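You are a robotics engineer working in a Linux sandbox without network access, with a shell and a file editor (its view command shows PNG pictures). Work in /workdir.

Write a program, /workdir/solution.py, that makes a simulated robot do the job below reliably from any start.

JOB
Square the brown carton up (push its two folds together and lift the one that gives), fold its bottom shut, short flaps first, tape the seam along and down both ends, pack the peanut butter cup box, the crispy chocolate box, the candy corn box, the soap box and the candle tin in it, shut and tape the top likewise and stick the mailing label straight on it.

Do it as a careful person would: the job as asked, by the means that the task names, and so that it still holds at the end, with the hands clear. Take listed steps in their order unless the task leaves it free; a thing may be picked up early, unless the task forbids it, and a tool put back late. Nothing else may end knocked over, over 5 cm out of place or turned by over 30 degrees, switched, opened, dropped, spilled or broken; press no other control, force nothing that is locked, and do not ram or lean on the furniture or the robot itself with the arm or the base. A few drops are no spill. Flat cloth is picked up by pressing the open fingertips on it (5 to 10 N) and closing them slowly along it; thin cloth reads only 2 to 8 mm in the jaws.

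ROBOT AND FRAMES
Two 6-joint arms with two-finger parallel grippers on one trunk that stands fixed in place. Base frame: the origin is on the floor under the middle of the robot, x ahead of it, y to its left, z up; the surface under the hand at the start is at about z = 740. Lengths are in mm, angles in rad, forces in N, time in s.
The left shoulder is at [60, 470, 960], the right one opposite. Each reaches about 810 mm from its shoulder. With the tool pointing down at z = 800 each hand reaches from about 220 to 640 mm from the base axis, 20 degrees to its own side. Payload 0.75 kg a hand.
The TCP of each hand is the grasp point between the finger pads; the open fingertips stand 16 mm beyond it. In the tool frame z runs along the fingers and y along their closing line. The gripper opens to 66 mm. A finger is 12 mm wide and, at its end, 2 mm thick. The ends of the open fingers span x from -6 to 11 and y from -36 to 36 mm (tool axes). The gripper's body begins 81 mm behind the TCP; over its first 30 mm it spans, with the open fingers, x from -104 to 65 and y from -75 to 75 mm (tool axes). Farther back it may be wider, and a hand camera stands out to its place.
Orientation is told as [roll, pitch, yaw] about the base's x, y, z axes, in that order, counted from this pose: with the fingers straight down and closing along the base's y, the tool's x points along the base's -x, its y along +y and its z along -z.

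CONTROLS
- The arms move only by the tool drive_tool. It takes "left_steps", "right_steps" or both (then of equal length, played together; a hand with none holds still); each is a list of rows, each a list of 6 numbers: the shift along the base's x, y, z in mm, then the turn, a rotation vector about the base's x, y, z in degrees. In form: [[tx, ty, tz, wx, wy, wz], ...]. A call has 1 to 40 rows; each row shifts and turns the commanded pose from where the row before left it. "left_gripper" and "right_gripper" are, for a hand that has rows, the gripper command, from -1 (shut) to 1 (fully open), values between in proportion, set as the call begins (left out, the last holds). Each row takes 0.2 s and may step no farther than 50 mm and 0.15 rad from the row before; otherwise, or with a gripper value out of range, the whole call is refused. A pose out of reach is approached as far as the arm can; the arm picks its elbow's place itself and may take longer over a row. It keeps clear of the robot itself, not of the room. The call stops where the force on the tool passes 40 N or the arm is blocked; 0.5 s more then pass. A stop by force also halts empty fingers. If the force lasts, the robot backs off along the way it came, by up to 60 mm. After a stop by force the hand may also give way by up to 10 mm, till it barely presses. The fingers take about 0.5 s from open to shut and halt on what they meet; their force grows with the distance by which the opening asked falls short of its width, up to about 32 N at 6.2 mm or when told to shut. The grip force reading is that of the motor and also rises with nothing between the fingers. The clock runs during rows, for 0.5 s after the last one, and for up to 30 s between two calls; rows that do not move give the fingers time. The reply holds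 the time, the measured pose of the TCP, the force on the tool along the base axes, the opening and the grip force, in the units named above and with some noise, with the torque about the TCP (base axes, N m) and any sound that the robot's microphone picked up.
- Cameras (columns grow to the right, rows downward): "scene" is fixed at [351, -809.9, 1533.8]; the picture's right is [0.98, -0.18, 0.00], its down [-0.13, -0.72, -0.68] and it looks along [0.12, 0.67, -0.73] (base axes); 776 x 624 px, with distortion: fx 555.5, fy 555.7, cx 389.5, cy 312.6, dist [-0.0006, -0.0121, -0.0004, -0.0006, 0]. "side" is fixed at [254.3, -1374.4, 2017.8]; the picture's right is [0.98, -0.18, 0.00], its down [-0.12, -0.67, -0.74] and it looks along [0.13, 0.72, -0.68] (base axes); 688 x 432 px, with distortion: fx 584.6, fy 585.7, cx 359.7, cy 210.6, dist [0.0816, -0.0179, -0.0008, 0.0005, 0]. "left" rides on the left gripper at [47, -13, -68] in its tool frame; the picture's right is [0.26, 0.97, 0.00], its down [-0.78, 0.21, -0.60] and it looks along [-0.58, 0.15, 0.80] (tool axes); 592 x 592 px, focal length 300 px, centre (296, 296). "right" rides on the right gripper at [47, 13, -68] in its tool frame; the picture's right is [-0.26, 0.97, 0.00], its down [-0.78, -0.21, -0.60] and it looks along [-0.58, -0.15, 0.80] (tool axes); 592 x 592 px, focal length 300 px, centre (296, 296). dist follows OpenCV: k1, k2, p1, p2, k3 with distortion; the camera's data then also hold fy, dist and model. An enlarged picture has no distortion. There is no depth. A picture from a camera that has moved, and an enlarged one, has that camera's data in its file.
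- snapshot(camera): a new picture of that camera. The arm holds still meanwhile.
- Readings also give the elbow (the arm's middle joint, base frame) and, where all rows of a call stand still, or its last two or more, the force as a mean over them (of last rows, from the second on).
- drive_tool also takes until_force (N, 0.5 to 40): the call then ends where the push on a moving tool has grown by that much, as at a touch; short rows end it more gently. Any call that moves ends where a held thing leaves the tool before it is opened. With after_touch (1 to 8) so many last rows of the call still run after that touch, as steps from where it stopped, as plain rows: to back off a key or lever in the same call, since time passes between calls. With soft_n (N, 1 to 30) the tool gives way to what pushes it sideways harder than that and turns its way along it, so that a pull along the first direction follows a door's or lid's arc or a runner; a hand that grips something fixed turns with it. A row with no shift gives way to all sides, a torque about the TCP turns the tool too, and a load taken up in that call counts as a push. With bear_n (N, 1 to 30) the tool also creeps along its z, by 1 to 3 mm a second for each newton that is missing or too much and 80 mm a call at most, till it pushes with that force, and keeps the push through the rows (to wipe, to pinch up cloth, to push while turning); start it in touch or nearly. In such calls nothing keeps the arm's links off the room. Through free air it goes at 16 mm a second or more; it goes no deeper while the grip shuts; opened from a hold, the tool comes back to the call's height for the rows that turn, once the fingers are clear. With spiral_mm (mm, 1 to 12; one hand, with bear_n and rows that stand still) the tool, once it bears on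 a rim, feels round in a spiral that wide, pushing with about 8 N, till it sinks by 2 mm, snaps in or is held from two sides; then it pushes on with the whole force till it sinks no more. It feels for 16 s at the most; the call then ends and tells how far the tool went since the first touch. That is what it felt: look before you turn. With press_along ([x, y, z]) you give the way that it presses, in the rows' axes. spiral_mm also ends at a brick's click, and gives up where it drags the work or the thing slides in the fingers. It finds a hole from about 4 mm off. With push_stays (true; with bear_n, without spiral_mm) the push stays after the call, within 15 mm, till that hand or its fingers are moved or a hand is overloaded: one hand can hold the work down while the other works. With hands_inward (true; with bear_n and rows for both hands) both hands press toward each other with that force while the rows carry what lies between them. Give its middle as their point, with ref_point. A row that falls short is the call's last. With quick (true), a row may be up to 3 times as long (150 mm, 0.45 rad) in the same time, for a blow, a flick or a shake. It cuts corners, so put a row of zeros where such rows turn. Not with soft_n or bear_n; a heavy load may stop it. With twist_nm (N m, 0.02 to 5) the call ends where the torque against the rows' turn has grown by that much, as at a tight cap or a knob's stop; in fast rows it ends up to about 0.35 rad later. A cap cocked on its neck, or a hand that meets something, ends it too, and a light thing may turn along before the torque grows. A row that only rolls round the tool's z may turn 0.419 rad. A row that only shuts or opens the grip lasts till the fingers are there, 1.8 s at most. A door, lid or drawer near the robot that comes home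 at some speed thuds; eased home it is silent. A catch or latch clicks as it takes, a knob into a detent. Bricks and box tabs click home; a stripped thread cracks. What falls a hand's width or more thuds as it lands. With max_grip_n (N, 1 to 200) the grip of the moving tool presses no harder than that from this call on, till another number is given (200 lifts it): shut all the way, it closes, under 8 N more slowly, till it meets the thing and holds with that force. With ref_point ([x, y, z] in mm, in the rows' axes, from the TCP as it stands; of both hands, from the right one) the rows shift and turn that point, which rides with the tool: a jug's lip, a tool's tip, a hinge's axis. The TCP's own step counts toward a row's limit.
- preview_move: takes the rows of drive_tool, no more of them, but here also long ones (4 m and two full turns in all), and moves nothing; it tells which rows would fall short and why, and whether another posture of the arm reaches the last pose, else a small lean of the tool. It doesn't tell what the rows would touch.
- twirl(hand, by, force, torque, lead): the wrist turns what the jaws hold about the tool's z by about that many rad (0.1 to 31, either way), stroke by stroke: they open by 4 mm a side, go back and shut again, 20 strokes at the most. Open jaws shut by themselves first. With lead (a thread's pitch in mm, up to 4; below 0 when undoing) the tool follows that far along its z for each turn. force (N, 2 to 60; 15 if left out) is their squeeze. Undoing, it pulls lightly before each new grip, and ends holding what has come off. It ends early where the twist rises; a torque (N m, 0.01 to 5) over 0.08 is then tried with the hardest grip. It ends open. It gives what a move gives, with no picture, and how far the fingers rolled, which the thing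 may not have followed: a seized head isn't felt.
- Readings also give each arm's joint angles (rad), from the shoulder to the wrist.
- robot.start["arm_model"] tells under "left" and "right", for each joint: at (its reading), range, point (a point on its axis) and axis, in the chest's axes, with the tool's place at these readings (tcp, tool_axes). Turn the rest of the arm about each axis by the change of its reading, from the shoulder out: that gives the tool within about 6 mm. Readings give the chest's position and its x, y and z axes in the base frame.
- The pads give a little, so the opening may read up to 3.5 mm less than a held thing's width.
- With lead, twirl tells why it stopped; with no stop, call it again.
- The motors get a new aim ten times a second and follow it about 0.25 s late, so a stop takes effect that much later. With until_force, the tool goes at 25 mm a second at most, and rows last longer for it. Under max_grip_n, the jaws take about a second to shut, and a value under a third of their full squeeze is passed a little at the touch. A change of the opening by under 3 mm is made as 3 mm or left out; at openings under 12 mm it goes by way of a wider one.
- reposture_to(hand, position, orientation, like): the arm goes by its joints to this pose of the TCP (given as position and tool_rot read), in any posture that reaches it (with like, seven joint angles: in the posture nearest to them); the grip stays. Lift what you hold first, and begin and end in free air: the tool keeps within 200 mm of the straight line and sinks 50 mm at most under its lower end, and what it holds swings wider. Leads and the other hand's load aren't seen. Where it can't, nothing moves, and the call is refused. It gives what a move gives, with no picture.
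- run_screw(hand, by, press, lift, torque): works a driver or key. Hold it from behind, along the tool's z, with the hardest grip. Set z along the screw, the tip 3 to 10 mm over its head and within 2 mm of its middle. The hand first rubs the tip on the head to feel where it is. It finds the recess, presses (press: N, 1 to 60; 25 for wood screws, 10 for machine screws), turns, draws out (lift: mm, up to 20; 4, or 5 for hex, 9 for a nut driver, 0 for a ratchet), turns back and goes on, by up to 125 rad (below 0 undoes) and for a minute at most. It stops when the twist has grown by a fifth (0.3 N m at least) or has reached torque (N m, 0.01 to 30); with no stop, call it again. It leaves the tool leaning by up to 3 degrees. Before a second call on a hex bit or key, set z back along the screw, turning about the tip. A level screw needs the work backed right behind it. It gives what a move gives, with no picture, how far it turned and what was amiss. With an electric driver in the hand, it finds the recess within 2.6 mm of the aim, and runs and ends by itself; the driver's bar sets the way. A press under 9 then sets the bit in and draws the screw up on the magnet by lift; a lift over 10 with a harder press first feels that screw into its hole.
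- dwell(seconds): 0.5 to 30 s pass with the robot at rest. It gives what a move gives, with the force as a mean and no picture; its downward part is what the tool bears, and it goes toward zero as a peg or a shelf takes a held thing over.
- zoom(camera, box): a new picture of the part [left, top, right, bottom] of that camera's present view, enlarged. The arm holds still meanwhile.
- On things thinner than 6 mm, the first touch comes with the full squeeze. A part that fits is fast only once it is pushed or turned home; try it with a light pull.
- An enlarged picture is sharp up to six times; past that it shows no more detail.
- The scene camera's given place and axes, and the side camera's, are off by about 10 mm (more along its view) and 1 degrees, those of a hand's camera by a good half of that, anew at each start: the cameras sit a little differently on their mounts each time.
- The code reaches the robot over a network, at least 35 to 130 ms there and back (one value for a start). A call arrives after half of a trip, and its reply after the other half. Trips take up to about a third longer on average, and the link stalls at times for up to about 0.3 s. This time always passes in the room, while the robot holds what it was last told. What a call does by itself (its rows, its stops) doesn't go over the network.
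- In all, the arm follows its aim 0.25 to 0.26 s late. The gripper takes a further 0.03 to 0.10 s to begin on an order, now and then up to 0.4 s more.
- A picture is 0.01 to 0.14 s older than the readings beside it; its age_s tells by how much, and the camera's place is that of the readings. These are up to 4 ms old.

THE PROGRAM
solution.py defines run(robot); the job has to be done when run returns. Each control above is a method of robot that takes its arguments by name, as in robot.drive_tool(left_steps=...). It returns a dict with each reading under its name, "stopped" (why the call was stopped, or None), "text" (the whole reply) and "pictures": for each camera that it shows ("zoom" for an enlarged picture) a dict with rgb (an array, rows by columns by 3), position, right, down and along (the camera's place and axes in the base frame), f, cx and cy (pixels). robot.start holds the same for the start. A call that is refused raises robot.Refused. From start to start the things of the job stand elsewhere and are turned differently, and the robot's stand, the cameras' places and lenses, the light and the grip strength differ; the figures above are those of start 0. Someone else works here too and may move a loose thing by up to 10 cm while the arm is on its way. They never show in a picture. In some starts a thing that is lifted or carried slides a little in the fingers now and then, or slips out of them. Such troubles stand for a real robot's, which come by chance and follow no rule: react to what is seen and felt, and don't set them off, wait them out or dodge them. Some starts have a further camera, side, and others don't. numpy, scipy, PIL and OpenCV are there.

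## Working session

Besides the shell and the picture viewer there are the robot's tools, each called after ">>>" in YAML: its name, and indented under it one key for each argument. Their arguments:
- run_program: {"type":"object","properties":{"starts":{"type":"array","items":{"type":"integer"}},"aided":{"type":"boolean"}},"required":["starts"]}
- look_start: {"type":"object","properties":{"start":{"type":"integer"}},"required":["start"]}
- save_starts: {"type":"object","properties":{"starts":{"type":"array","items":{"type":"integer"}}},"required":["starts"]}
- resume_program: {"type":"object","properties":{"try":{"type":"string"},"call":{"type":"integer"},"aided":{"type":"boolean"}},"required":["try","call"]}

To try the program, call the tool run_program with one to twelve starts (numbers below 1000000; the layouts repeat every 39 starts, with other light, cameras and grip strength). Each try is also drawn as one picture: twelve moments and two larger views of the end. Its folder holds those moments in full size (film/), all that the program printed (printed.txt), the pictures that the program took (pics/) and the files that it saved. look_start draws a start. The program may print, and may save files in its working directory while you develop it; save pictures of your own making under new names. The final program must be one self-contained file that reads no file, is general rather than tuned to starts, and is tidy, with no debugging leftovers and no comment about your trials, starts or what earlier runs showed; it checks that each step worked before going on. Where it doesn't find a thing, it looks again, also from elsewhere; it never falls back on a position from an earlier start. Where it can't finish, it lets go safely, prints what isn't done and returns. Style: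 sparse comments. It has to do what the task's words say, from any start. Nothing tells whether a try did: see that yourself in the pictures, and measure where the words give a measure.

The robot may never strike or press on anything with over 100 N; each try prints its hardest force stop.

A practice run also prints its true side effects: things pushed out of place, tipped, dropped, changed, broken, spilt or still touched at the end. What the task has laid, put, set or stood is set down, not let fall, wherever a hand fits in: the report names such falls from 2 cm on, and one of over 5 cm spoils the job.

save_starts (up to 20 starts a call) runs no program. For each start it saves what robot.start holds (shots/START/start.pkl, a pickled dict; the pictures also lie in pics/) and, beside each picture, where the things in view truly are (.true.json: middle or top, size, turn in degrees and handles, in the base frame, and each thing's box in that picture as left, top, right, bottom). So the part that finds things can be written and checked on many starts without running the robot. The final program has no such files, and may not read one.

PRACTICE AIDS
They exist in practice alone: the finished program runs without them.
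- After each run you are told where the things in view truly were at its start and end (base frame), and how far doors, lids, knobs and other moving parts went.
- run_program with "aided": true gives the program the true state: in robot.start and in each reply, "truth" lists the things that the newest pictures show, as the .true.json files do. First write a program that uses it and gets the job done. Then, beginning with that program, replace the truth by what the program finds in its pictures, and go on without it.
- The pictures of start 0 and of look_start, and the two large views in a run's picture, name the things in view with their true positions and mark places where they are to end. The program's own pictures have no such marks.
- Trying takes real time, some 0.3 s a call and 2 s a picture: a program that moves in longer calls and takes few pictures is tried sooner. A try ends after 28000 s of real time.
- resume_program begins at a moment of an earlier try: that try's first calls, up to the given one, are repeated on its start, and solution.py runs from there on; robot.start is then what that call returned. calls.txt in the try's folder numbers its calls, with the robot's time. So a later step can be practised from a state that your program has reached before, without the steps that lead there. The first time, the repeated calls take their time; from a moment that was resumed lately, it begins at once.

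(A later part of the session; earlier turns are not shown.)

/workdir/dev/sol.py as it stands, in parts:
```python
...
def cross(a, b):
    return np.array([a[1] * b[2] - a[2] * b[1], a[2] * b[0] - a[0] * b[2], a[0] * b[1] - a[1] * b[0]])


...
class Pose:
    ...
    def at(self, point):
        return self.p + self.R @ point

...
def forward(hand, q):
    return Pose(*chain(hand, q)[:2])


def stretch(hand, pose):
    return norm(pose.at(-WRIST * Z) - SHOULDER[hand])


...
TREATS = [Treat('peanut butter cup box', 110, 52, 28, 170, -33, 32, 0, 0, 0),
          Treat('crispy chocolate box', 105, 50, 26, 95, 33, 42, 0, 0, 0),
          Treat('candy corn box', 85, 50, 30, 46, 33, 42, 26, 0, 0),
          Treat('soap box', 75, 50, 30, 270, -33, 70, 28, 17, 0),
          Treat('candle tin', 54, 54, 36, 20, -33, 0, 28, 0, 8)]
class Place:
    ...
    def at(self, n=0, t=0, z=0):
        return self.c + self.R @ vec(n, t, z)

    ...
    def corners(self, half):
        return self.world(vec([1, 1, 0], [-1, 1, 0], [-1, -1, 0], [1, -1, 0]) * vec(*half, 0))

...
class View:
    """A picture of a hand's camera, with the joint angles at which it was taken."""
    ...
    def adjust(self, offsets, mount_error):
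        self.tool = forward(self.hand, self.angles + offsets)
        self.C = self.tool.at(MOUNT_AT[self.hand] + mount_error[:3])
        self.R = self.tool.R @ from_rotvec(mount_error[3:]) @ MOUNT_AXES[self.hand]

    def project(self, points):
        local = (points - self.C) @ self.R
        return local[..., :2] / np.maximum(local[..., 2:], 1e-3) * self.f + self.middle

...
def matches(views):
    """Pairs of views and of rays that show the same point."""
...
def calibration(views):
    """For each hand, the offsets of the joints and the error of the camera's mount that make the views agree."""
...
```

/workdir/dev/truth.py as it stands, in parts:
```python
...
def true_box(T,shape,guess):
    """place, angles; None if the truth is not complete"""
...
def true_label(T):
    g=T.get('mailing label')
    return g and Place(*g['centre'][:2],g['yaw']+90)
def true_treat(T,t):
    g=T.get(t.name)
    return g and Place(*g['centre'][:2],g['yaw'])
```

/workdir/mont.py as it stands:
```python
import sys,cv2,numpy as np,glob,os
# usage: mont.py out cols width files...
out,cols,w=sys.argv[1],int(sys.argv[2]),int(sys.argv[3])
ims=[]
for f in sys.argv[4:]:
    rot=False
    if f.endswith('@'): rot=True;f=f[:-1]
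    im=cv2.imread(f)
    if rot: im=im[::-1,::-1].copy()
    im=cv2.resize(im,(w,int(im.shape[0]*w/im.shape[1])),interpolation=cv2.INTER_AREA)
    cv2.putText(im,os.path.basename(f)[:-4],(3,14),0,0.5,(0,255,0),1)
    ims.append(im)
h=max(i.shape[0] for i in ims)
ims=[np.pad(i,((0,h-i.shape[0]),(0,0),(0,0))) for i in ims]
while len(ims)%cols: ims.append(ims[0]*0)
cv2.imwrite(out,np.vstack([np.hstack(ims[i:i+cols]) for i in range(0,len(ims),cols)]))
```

View /workdir/runs/099_start10/film.png

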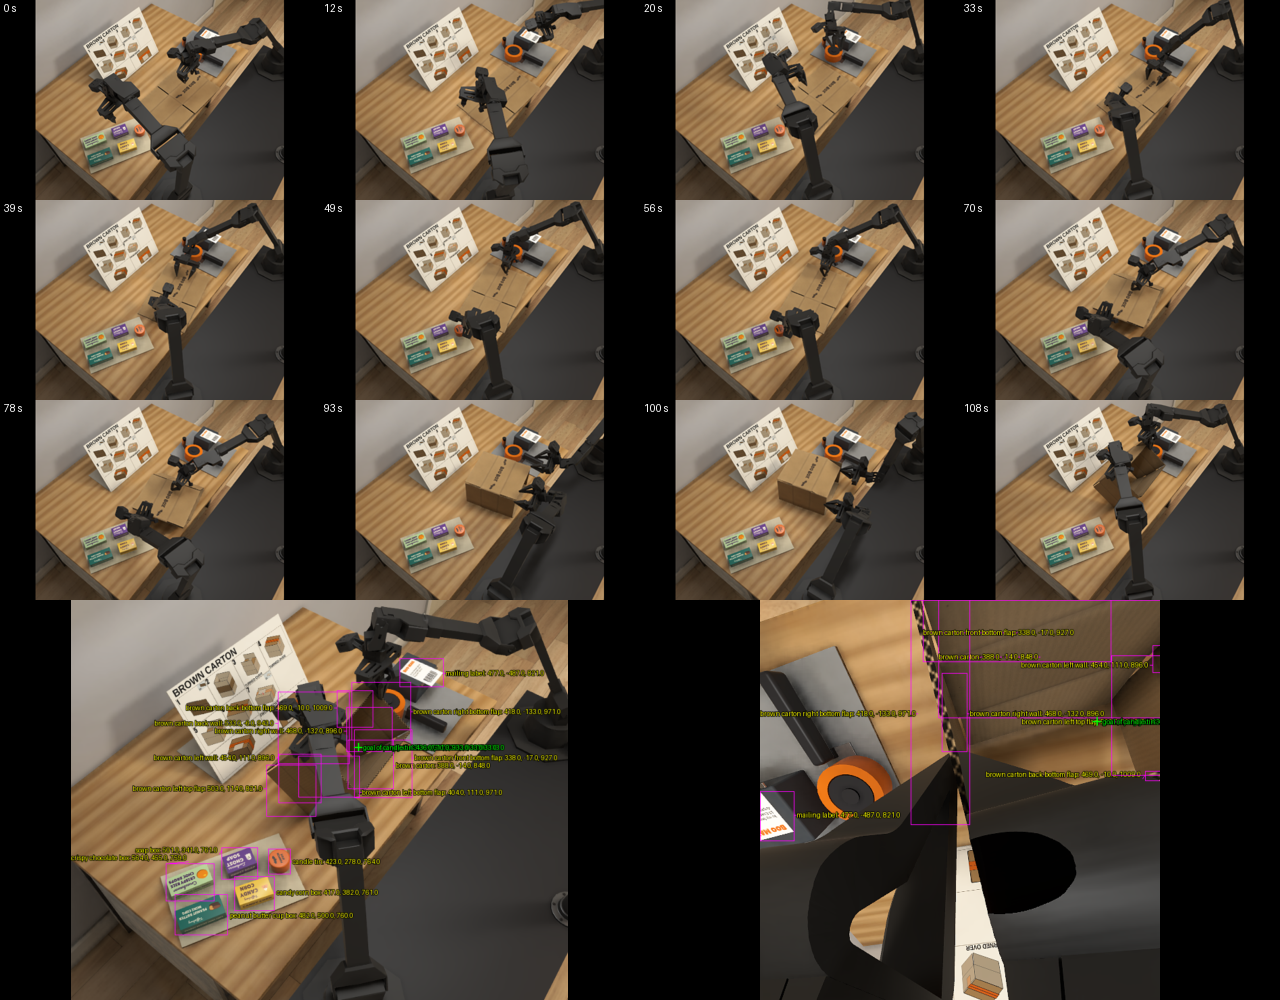

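```bash
cd /workdir; sed -n 270,305p runs/099_start22/calls.txt | tr '\n' ';'; ls runs/099_start22/vw; cat dev/rec.py | head -30
```

```text
270 542.5 s snapshot;271 542.7 s snapshot;272 545.1 s drive_tool;273 545.3 s snapshot;274 547.2 s drive_tool;275 548.5 s drive_tool;276 548.6 s snapshot;277 549.9 s drive_tool;278 551.1 s drive_tool;279 552.0 s drive_tool;280 552.1 s snapshot;281 553.4 s drive_tool;282 554.6 s drive_tool;283 555.5 s drive_tool;284 555.6 s snapshot;285 557.5 s drive_tool;286 563.5 s drive_tool;287 565.2 s drive_tool;288 567.1 s drive_tool;289 572.9 s drive_tool;290 573.8 s drive_tool;291 574.6 s drive_tool;292 575.5 s drive_tool;293 577.5 s drive_tool;294 579.0 s drive_tool;295 580.4 s drive_tool;296 582.1 s drive_tool;297 583.5 s drive_tool;298 585.4 s drive_tool;299 586.2 s drive_tool;300 589.7 s drive_tool;301 589.9 s snapshot;302 590.0 s snapshot;303 592.8 s drive_tool;304 593.0 s snapshot;305 594.6 s drive_tool;020_things.pkl
024_carton.pkl
035_carton.pkl
053_carton.pkl
066_carton.pkl
077_carton.pkl
089_carton.pkl
102_carton.pkl
106_gun.pkl
108_gun.pkl
117_grasp.pkl
165_carton.pkl
178_carton.pkl
188_carton.pkl
201_carton.pkl
204_treat.pkl
208_treat.pkl
225_carton.pkl
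227_treat.pkl
230_treat.pkl
248_carton.pkl
250_treat.pkl
254_treat.pkl
271_carton.pkl
273_treat.pkl
276_treat.pkl
280_treat.pkl
284_treat.pkl
302_carton.pkl
304_treat.pkl
307_treat.pkl
324_carton.pkl
334_carton.pkl
354_carton.pkl
364_carton.pkl
368_gun.pkl
370_gun.pkl
378_grasp.pkl
431_carton.pkl
434_label.pkl
444_inhand.pkl
463_carton.pkl
import sys,pickle; sys.path.insert(0,'/workdir/dev'); import os; os.chdir('/tmp')
from bot import *
def load(run):
    f=open(f'/workdir/runs/{run}/rec.pkl','rb'); R=[]
    while True:
        try: R.append(pickle.load(f))
        except EOFError: return R
if __name__=='__main__':
    for r in load(sys.argv[1]):
        h=r['h']; q=r['q']; p,R,P,A=chain(h,q); w=r['W']; dr=(np.cross(A,p-P)@w[:3]+A@w[3:]*1000)/STIFFNESS
        ld=give(h,q,r['load'][0]*Z,r['load'][1]) if r['load'] else 0*q
        print(r['n'],h[0],'q',q.round(2).tolist(),'\n   q-qc',(q-r['qc'])*1000,'read',dr*1000,'-load',-ld*1000,'-lead',-r['lead']*1000)
```

```bash
cd /workdir && sed -n 54,63p runs/099_start10/calls.txt; cat > dev/rec.py <<'EOF'
import sys,pickle; sys.path.insert(0,'/workdir/dev')
from sol import *
np.set_printoptions(precision=1, suppress=True, linewidth=220)
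def load(run):
    f=open(f'/workdir/runs/{run}/rec.pkl','rb'); R=[]
    while True:
        try: R.append(pickle.load(f))
        except EOFError: return R
if __name__=='__main__':
    lo,hi=map(int,sys.argv[2:4])
    for r in load(sys.argv[1]):
        if lo<=r['n']<=hi:
            h=r['h']; q=r['q']; P=forward(h,q+r['off'])
            print(r['n'],h[0],'tip',P.at(r['point']),'q',q.round(2).tolist(),'q-qc',(q-r['qc'])*1000,'F',r['F'],'o',r['opening'],'w%.0f'%stretch(h,P))
EOF
python3 dev/rec.py 099_start10 54 62; python3 dev/rec.py 099_start22 277 300
```

```text
54 85.4 s zoom
55 93.1 s drive_tool
56 94.2 s drive_tool
57 95.0 s drive_tool
58 95.8 s drive_tool
59 97.9 s drive_tool
60 99.7 s drive_tool
61 106.7 s drive_tool
62 107.7 s drive_tool
63 107.7 s zoom
55 l tip [251.4  42.2 943.4] q [1.56, 0.55, 1.53, -1.09, 1.52, 2.1] q-qc [ 0.   2.5 13.3 10.5 -9.3 -0.1] F [0. 0. 0.] o 65.7 w477
55 r tip [ 307.7 -193.4  941.7] q [1.31, -0.06, 2.48, -1.58, 0.92, 2.35] q-qc [-0.4  1.2 -0.4  8.6 -3.8 -6.4] F [0. 0. 0.] o 66.0 w251
56 l tip [253.1  41.9 883.5] q [1.56, 0.67, 1.56, -1.12, 1.45, 2.24] q-qc [-0.   2.1 -0.7 -5.8  5.1 11.1] F [0. 0. 0.] o 65.7 w471
56 r tip [ 308.  -191.7  880.3] q [1.31, 0.17, 2.52, -1.77, 0.96, 2.68] q-qc [ -2.   -1.6  -5.7   9.2 -10.7  -2.6] F [0. 0. 0.] o 66.0 w241
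57 l tip [253.4  41.6 882.6] q [1.56, 0.67, 1.57, -1.12, 1.45, 2.25] q-qc [-0.6  1.3 -4.9 -9.4  4.8 14.9] F [0. 0. 0.] o 65.7 w470
58 l tip [253.4  43.4 880.4] q [1.56, 0.67, 1.57, -1.12, 1.45, 2.26] q-qc [ -1.7   2.9  -5.9 -10.4   6.8  17.2] F [0. 0. 0.] o 65.7 w469
59 l tip [303.2  54.8 852.1] q [1.48, 0.82, 1.59, -1.35, 1.5, 2.4] q-qc [ 5.8 -0.2  9.2  5.6 -8.8  5.5] F [0. 0. 0.] o 65.7 w466
59 r tip [ 362.3 -179.   853.4] q [1.18, 0.51, 2.43, -2.11, 1.24, 2.98] q-qc [ -1.1  -0.7   8.7   4.2 -12.1  -5. ] F [0. 0. 0.] o 65.8 w267
60 l tip [304.7  55.  849.4] q [1.48, 0.83, 1.58, -1.35, 1.5, 2.4] q-qc [ 2.8  9.8  3.2  3.6 -6.8  6.5] F [0. 0. 0.] o 2.2 w467
60 r tip [ 362.7 -178.7  852.8] q [1.18, 0.52, 2.42, -2.11, 1.25, 2.99] q-qc [-1.1  6.3  5.7  3.2 -5.1  0. ] F [0. 0. 0.] o 2.4 w268
61 l tip [ 395.7  110.5 1008.5] q [0.74, 0.57, 0.87, 0.14, 1.76, 0.74] q-qc [ 33.1 -50.2  -7.3  15.8   5.8  32.6] F [0. 0. 0.] o 2.5 w573
61 r tip [ 417.8 -130.  1014.2] q [0.69, 0.58, 0.82, 0.16, 1.79, 0.73] q-qc [-17.9 -54.6  -5.8 -10.5   3.6 -25.3] F [0. 0. 0.] o 3.1 w576
277 l tip [463.6 488.9 859.8] q [-0.06, 0.31, 1.78, 0.08, 1.05, 0.19] q-qc [-0.1 34.9  1.4  2.7  2.2  4.1] F [0. 0. 0.] o 66.0 w425
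278 l tip [459.4 489.1 801.4] q [-0.06, 0.41, 1.85, 0.07, 0.88, 0.18] q-qc [-0.1  5.5 -2.   0.8  9.5 -5.9] F [0. 0. 0.] o 66.0 w409
279 l tip [461.9 485.7 802.2] q [-0.05, 0.42, 1.84, 0.07, 0.88, 0.19] q-qc [-0.2  6.  11.8 -0.3  0.8 -4. ] F [0. 0. 0.] o 66.0 w411
281 l tip [482.9 517.5 858.5] q [-0.12, 0.38, 1.69, 0.07, 1.08, 0.13] q-qc [ 2.  30.6 15.7 -0.3 -7.1  8.1] F [0. 0. 0.] o 66.0 w445
282 l tip [481.6 517.1 800.5] q [-0.12, 0.48, 1.75, 0.07, 0.92, 0.12] q-qc [2.  6.  1.3 0.8 2.2 1. ] F [0. 0. 0.] o 66.0 w433
283 l tip [485.  515.5 802.6] q [-0.12, 0.48, 1.73, 0.07, 0.93, 0.13] q-qc [-0.6  9.   8.2 -0.3  0.3 -0.5] F [0. 0. 0.] o 66.0 w436
285 l tip [486.5 515.8 773.5] q [-0.12, 0.54, 1.75, 0.07, 0.84, 0.14] q-qc [ -1.5 -23.3  -4.6   0.7  23.3  10.7] F [0. 0. 0.] o 66.0 w432
286 l tip [488.2 521.4 773.3] q [-0.13, 0.54, 1.75, 0.06, 0.84, 0.13] q-qc [ -8.5 -21.3  -7.6 -13.3  16.3   1.7] F [0. 0. 0.] o 48.4 w432
287 l tip [485.3 515.6 814.5] q [-0.12, 0.46, 1.72, 0.07, 0.96, 0.13] q-qc [-0.4 34.   9.8 -0.3 -5.1  1.7] F [0. 0. 0.] o 18.5 w438
288 l tip [484.2 513.8 974.5] q [-0.12, 0.26, 1.46, 0.07, 1.42, 0.13] q-qc [ 3.4 27.3 21.5 -0.3 -9.5  6.5] F [0. 0. 0.] o 0.0 w488
289 l tip [328.   59.  963.8] q [0.88, 0.68, 0.85, 0.32, 1.81, -0.68] q-qc [ 2.   8.6  9.4 -5.8  2.2  6.8] F [0. 0. 0.] o 0.0 w574
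290 l tip [332.1  61.  964.3] q [0.87, 0.68, 0.85, 0.32, 1.81, -0.69] q-qc [ 2.1  6.3  9.7 -5.3  0.4 -1.2] F [0. 0. 0.] o 0.0 w574
291 l tip [330.   60.1 960.6] q [0.87, 0.68, 0.86, 0.33, 1.8, -0.68] q-qc [-3.6 37.6 -3.7 -2.5  6.9 -0.8] F [0. 0. 0.] o 0.0 w573
292 l tip [329.3  59.6 964.4] q [0.88, 0.67, 0.85, 0.33, 1.81, -0.68] q-qc [-1.3 33.7 13.8 -2.9 -1.4 -0.3] F [0. 0. 0.] o 0.0 w574
293 l tip [329.1  62.  836.5] q [0.88, 0.75, 1.14, 0.32, 1.46, -0.77] q-qc [-1.2  2.6  6.1 -1.1  5.4 -0.2] F [0. 0. 0.] o 0.0 w539
294 l tip [329.1  63.8 804.3] q [0.87, 0.79, 1.18, 0.32, 1.38, -0.8] q-qc [ 0.2  6.   0.4 -1.4  6.4 -3.2] F [0. 0. 0.] o 0.0 w534
295 l tip [331.2  73.1 793.1] q [0.86, 0.79, 1.23, 0.32, 1.35, -0.81] q-qc [ 1.8 40.1 -4.1 -3.3  6.9  1.4] F [0. 0. 0.] o 0.0 w528
296 l tip [331.7  72.  795. ] q [0.86, 0.79, 1.23, 0.32, 1.34, -0.81] q-qc [ 1.8 36.1 -4.1 -1.3  4.9 -0.6] F [0. 0. 0.] o 59.2 w528
297 l tip [332.   71.2 820.7] q [0.86, 0.75, 1.2, 0.32, 1.4, -0.79] q-qc [ 2.  38.  10.3 -0.4 -4.2 -0.7] F [0. 0. 0.] o 59.2 w531
298 l tip [330.8  58.6 958.6] q [0.88, 0.69, 0.85, 0.32, 1.81, -0.68] q-qc [-1.3 45.8 -1.8 -5.1  5.5 -3.9] F [0. 0. 0.] o 59.2 w574
299 l tip [329.9  59.4 955.1] q [0.88, 0.68, 0.87, 0.32, 1.79, -0.68] q-qc [-2.1 43.1 -3.7 -5.1  3.2 -2.9] F [0. 0. 0.] o 59.2 w572
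299 r tip [ 319.4 -150.8 1045.2] q [0.79, -0.17, 1.86, 0.2, 1.0, -0.44] q-qc [-1.6  9.7  8.  -2.4  0.9  3.2] F [0. 0. 0.] o 65.8 w411
300 l tip [ 316.2  185.1 1041.5] q [0.73, -0.25, 1.94, 0.3, 0.96, -0.48] q-qc [ 1.3 23.7 -1.1  0.6  8.3 -6.5] F [0. 0. 0.] o 66.0 w391
300 r tip [ 318.8 -150.3 1045.2] q [0.8, -0.17, 1.86, 0.2, 1.0, -0.44] q-qc [ 0.4  9.7  8.  -2.4  0.9  3.2] F [0. 0. 0.] o 65.8 w411
```

```bash
cd /workdir && python3 mont.py v/a.png 2 776 runs/099_start10/film/10* runs/099_start10/film/11* runs/099_start10/p063*
```

```text
(no output)
```

View /workdir/v/a.png

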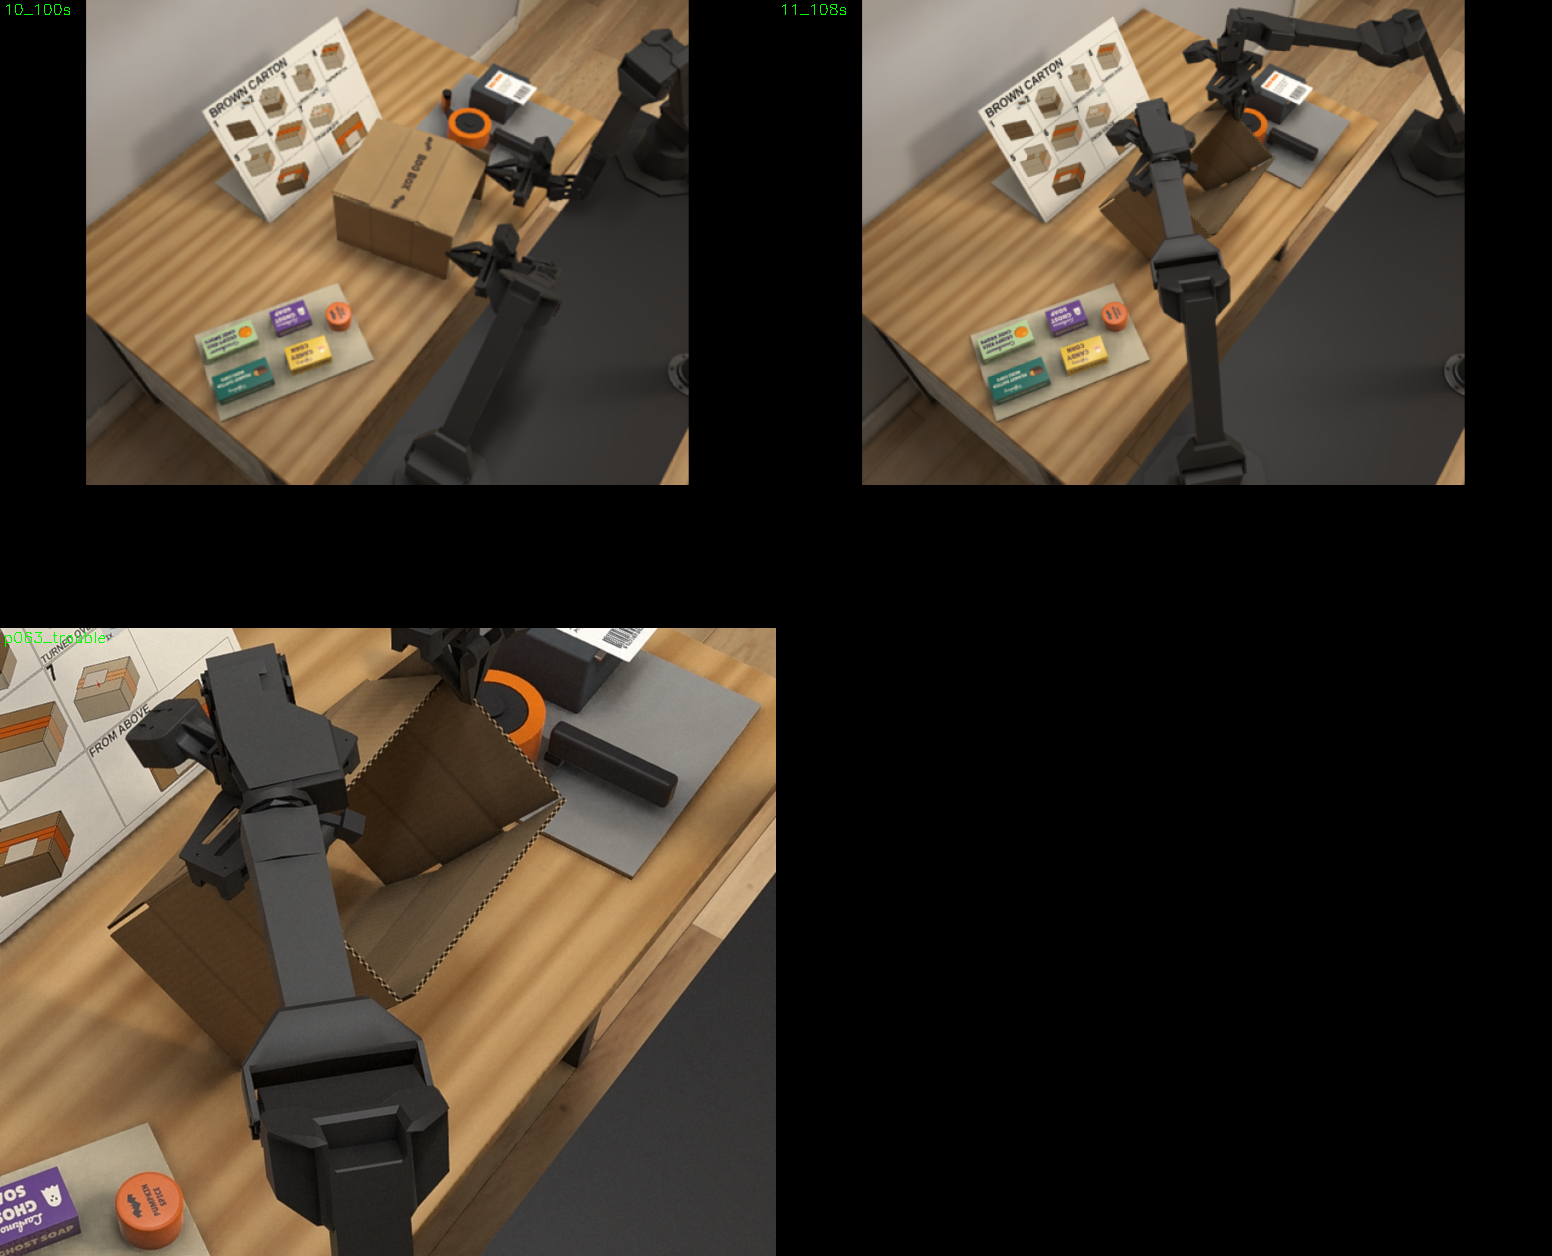

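```bash
cd /workdir && cat > dev/vw.py <<'EOF'
import sys,pickle,glob; sys.path.insert(0,'/workdir/dev')
from sol import *
import sol
from truth import *
np.set_printoptions(precision=1, suppress=True, linewidth=220)
class U(pickle.Unpickler):
    def find_class(s,m,n):
        return getattr(sol,n) if m in('sol','h','__main__') or m.startswith('solution') else super().find_class(m,n)
def load(f):
    d=U(open(f,'rb')).load(); V=[]
    for u in d['views']:
        v=View.__new__(View); v.__dict__.update(u); v.rgb=cv2.imdecode(u['rgb'],1); V.append(v)
    d['views']=V; d['file']=f; return d
def line(img,v,a,b,col=(0,255,0),k=1):
    P=a+(b-a)*np.linspace(0,1,12)[:,None]; ok=((P-v.C)@v.R)[:,2]>20; p=(v.project(P)[ok]+.5)*k-.5
    if len(p)>1: cv2.polylines(img,[np.clip(p*16,-3e5,3e5).astype(np.int32)],False,col,1,cv2.LINE_AA,4)
def cuboid(img,v,pl,half,z0,z1,col=(0,255,0),k=1):
    c=pl.corners(half)
    for i in range(4):
        for a,b in((c[i]+z0*Z,c[i-1]+z0*Z),(c[i]+z1*Z,c[i-1]+z1*Z),(c[i]+z0*Z,c[i]+z1*Z)): line(img,v,a,b,col,k)
def grid(ims,cols,f='/workdir/v/a.png'):
    ims=ims+[ims[0]*0]*(-len(ims)%cols); cv2.imwrite(f,np.vstack([np.hstack(ims[i:i+cols]) for i in range(0,len(ims),cols)])[:,:,::-1])
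EOF
cat > /tmp/t.py <<'EOF'
from vw import *
ims=[]
for f in sorted(glob.glob('/workdir/runs/099_start22/vw/2[3-9]*treat*'))[-6:]:
    d=load(f); v=d['views'][0]; im=v.rgb.copy()
    for t in TREATS:
        p=true_treat(d['truth'],t)
        if p: cuboid(im,v,p,(t.length/2,t.width/2),746,746+t.height)
    print(f,true_treat(d['truth'],TREATS[3])); ims.append(im)
grid(ims,3)
EOF
PYTHONPATH=dev python3 /tmp/t.py
```

```text
Traceback (most recent call last):
  File "/tmp/t.py", line 1, in <module>
    from vw import *
  File "/workdir/dev/vw.py", line 2, in <module>
    from sol import *
  File "/workdir/dev/sol.py", line 5, in <module>
    import cv2
ModuleNotFoundError: No module named 'cv2'
```

View /workdir/v/a.png

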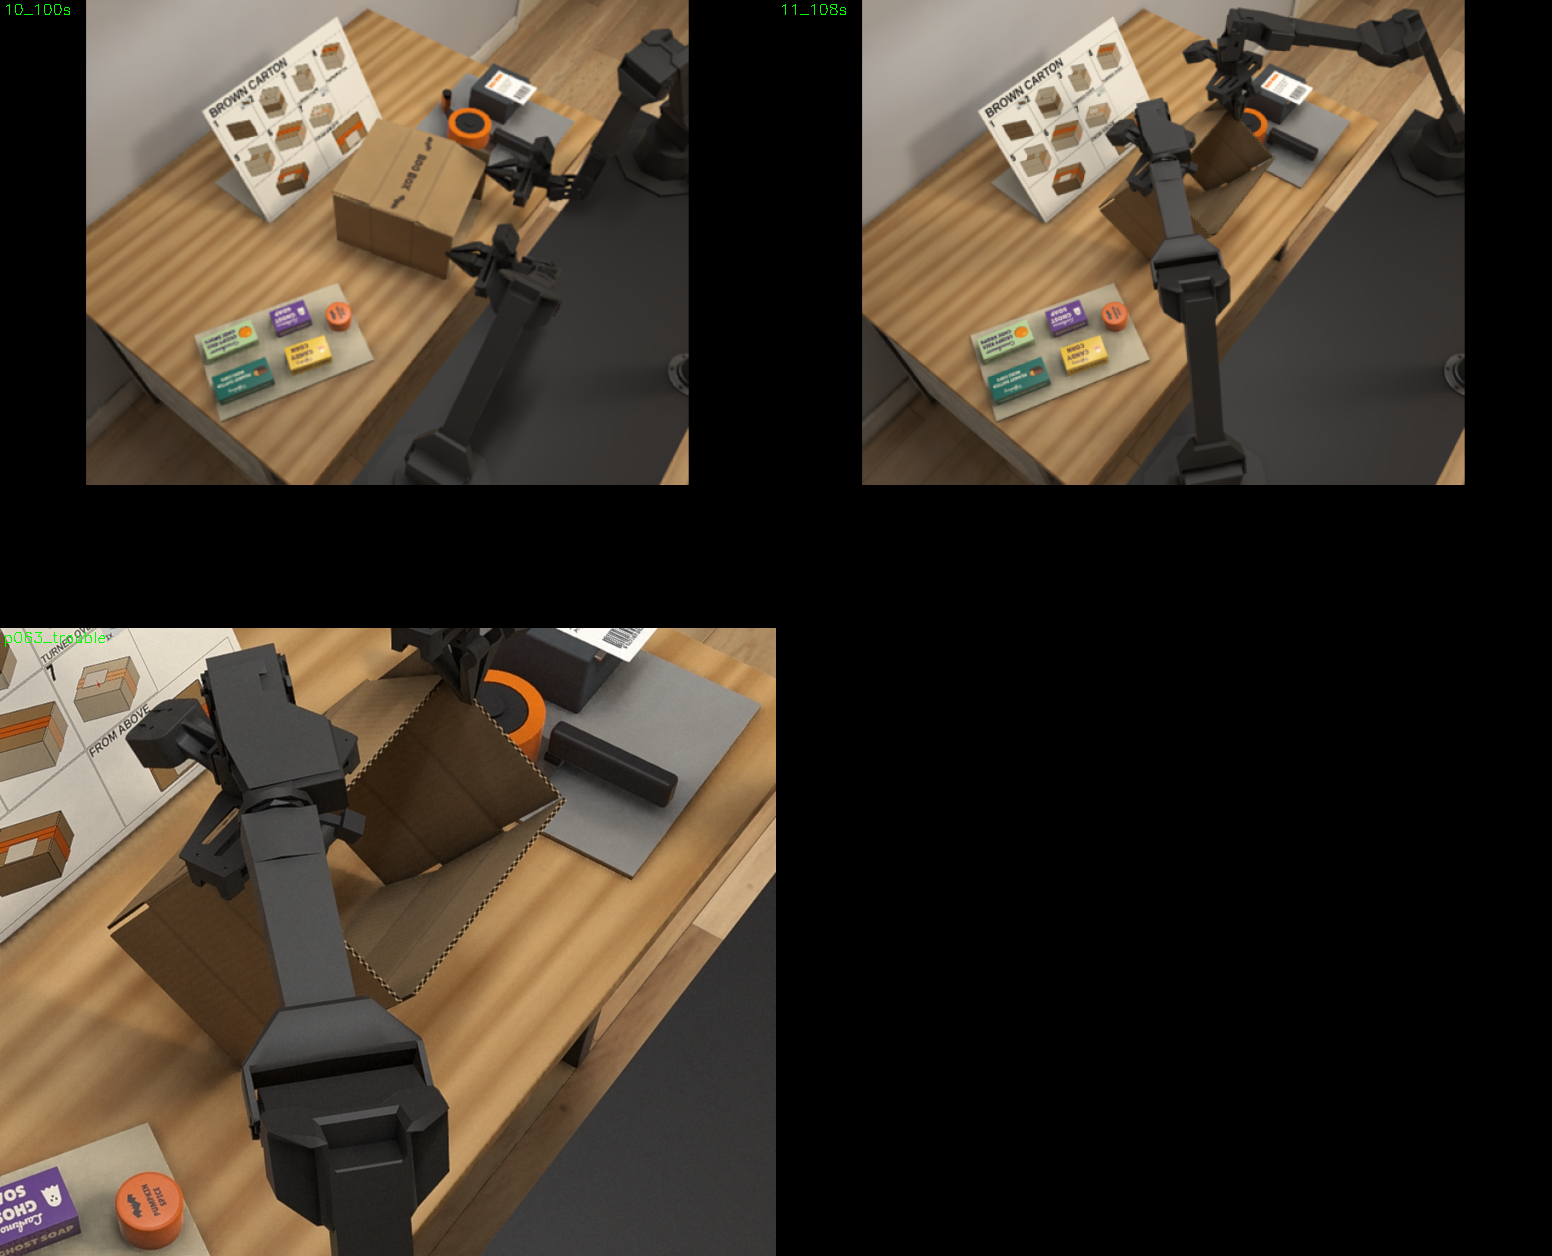

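```bash
cd /workdir && cat > py <<'EOF'
#!/bin/bash
PYTHONPATH=/workdir/dev:$PYTHONPATH exec python3 "$@"
EOF
chmod +x py; ./py /tmp/t.py
```

```text
/workdir/runs/099_start22/vw/250_treat.pkl (411.0, 437.0) turned 17.0
/workdir/runs/099_start22/vw/254_treat.pkl (411.0, 437.0) turned 17.0
/workdir/runs/099_start22/vw/273_treat.pkl (411.0, 437.0) turned 17.0
/workdir/runs/099_start22/vw/276_treat.pkl (445.0, 483.0) turned 15.0
/workdir/runs/099_start22/vw/280_treat.pkl (467.0, 512.0) turned 15.0
/workdir/runs/099_start22/vw/284_treat.pkl (467.0, 512.0) turned 15.0
```

View /workdir/v/a.png

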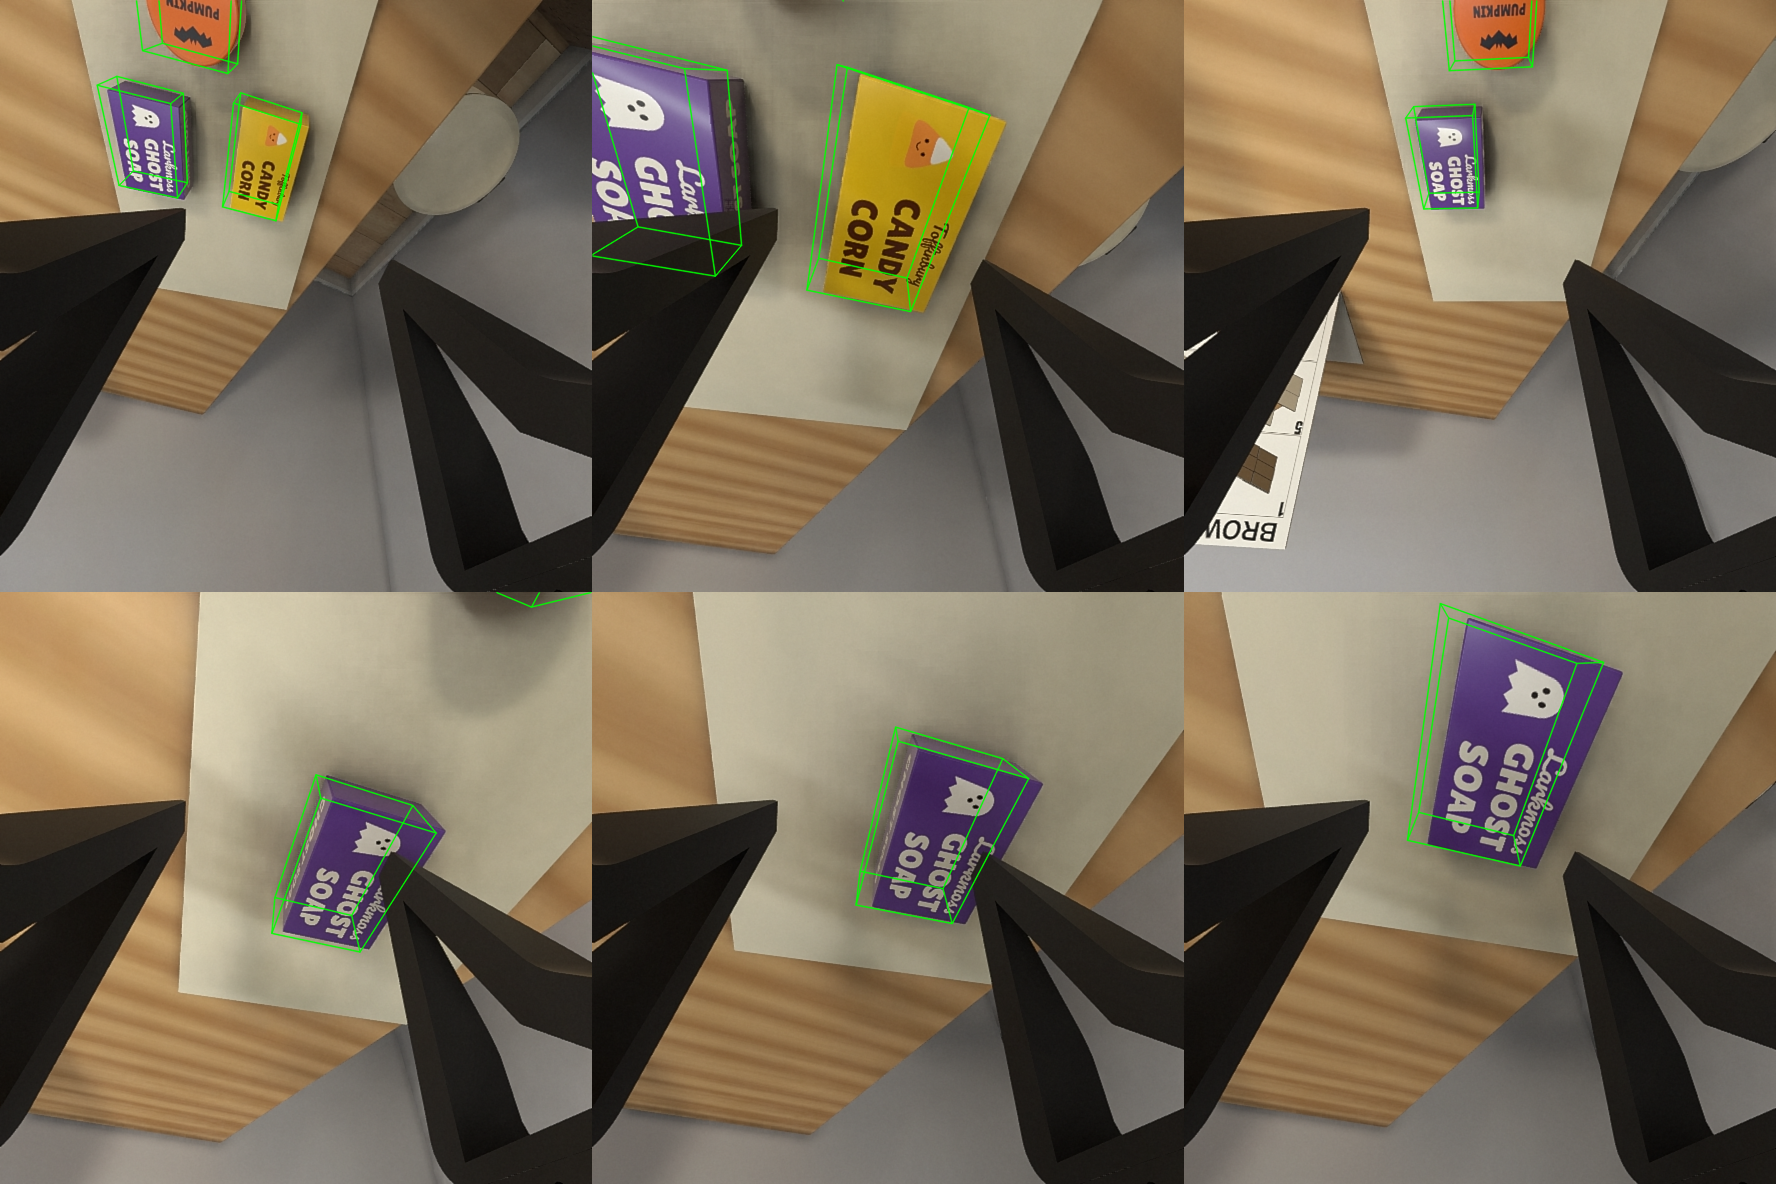

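```bash
cd /workdir && cat > /tmp/t.py <<'EOF'
from vw import *
import time
for run in ['099_start22','099_start35','099_start5','099_start10','067_start16']:
    f=glob.glob(f'/workdir/runs/{run}/vw/*things*')[0]; d=load(f); V=d['views']
    t0=time.time(); i,j,a,b=matches(V); t1=time.time(); cal=calibration(V)
    for v in V: v.adjust(*cal[v.hand])
    C_,R=np.array([v.C for v in V]),np.array([v.R for v in V])
    A,B=np.einsum('nij,nj->ni',R[i],a),np.einsum('nij,nj->ni',R[j],b)
    na,nb=np.cross(C_[j]-C_[i],A),np.cross(C_[j]-C_[i],B); r=300*(na*B).sum(1)/np.sqrt((na**2+nb**2).sum(1)); ok=abs(r)<1
    print(run,len(r),ok.sum(),'LL',(ok&(i%2==0)&(j%2==0)).sum(),'RR',(ok&(i%2==1)&(j%2==1)).sum(),'LR',(ok&(i%2!=j%2)).sum(),'rms %.2f'%np.sqrt((r[ok]**2).mean()),'t %.1f %.1f'%(t1-t0,time.time()-t1),'per view',[int((ok&((i==k)|(j==k))).sum()) for k in range(12)])
    for h in HANDS: print('  ',h,np.degrees(cal[h][0]).round(2).tolist(),cal[h][1][:3],np.degrees(cal[h][1][3:]).round(2).tolist())
    if run=='099_start22':
        ims=[]
        for k,v in enumerate(V):
            im=v.rgb.copy()
            for t in TREATS: cuboid(im,v,true_treat(d['truth'],t),(t.length/2,t.width/2),746,746+t.height)
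            cuboid(im,v,true_box(d['truth'],'flat',None)[0],(137,205),748,748); cuboid(im,v,true_label(d['truth']),(57,38),821,821)
            for p in np.vstack([a[ok&(i==k)],b[ok&(j==k)]]): cv2.circle(im,tuple((p[:2]/p[2]*v.f+v.middle).astype(int)),1,(255,0,0),-1)
            ims.append(cv2.resize(im,None,fx=.75,fy=.75,interpolation=cv2.INTER_AREA))
        grid(ims[::2]+ims[1::2],4)
EOF
./py /tmp/t.py
```

```text
099_start22 1748 696 LL 208 RR 169 LR 319 rms 0.32 t 1.5 2.5 per view [156, 34, 58, 63, 193, 125, 201, 280, 62, 20, 65, 135]
   left [0.71, 0.04, 0.08, -4.34, -0.1, 1.65] [ 0.7  2.3 -2.2] [-0.2, 0.14, -0.16]
   right [0.31, 0.07, -0.26, 0.86, -2.73, 1.37] [-1.8 -1.3  2.4] [0.48, -0.31, 0.11]
099_start35 1377 620 LL 192 RR 103 LR 325 rms 0.37 t 1.4 2.4 per view [142, 39, 81, 51, 215, 188, 184, 206, 33, 24, 54, 23]
   left [0.84, -0.15, -0.21, -2.52, -2.32, -2.95] [-5.3  1.6  0.5] [-0.31, -0.43, 0.21]
   right [-0.14, 0.22, -0.37, -0.87, -2.01, 0.21] [-1.  -0.7  3. ] [0.15, -0.05, 0.02]
099_start5 2114 783 LL 277 RR 174 LR 332 rms 0.36 t 1.6 2.6 per view [157, 61, 100, 55, 233, 204, 245, 236, 79, 40, 72, 84]
   left [-0.43, -0.16, -0.3, 0.65, -1.27, -1.49] [-3.4  5.2  4.5] [-0.35, 0.3, 0.04]
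   right [0.26, 0.06, -0.32, -1.23, -1.62, 2.56] [-2.1 -3.5  5.8] [0.26, -0.17, 0.22]
099_start10 2082 914 LL 450 RR 121 LR 343 rms 0.32 t 1.5 2.7 per view [233, 29, 216, 37, 214, 235, 401, 235, 131, 26, 48, 23]
   left [0.34, -0.02, -0.2, 0.4, 1.12, 1.74] [ 5.7 -2.6 -1.8] [-0.05, -0.36, -0.11]
   right [0.5, -0.0, -0.03, -2.12, 0.78, -1.1] [-1.4  0.9  1.4] [0.04, -0.22, -0.1]
067_start16 2800 1484 LL 470 RR 409 LR 605 rms 0.30 t 1.8 2.9 per view [225, 111, 132, 156, 381, 450, 573, 465, 140, 114, 94, 127]
   left [0.11, 0.18, -0.09, -0.65, 0.07, 0.36] [-3.5  0.1  1.3] [0.17, 0.02, -0.01]
   right [-0.69, 0.07, -0.03, 2.45, -0.48, -1.42] [-1.8 -0.6  6.5] [-0.09, -0.33, -0.1]
```

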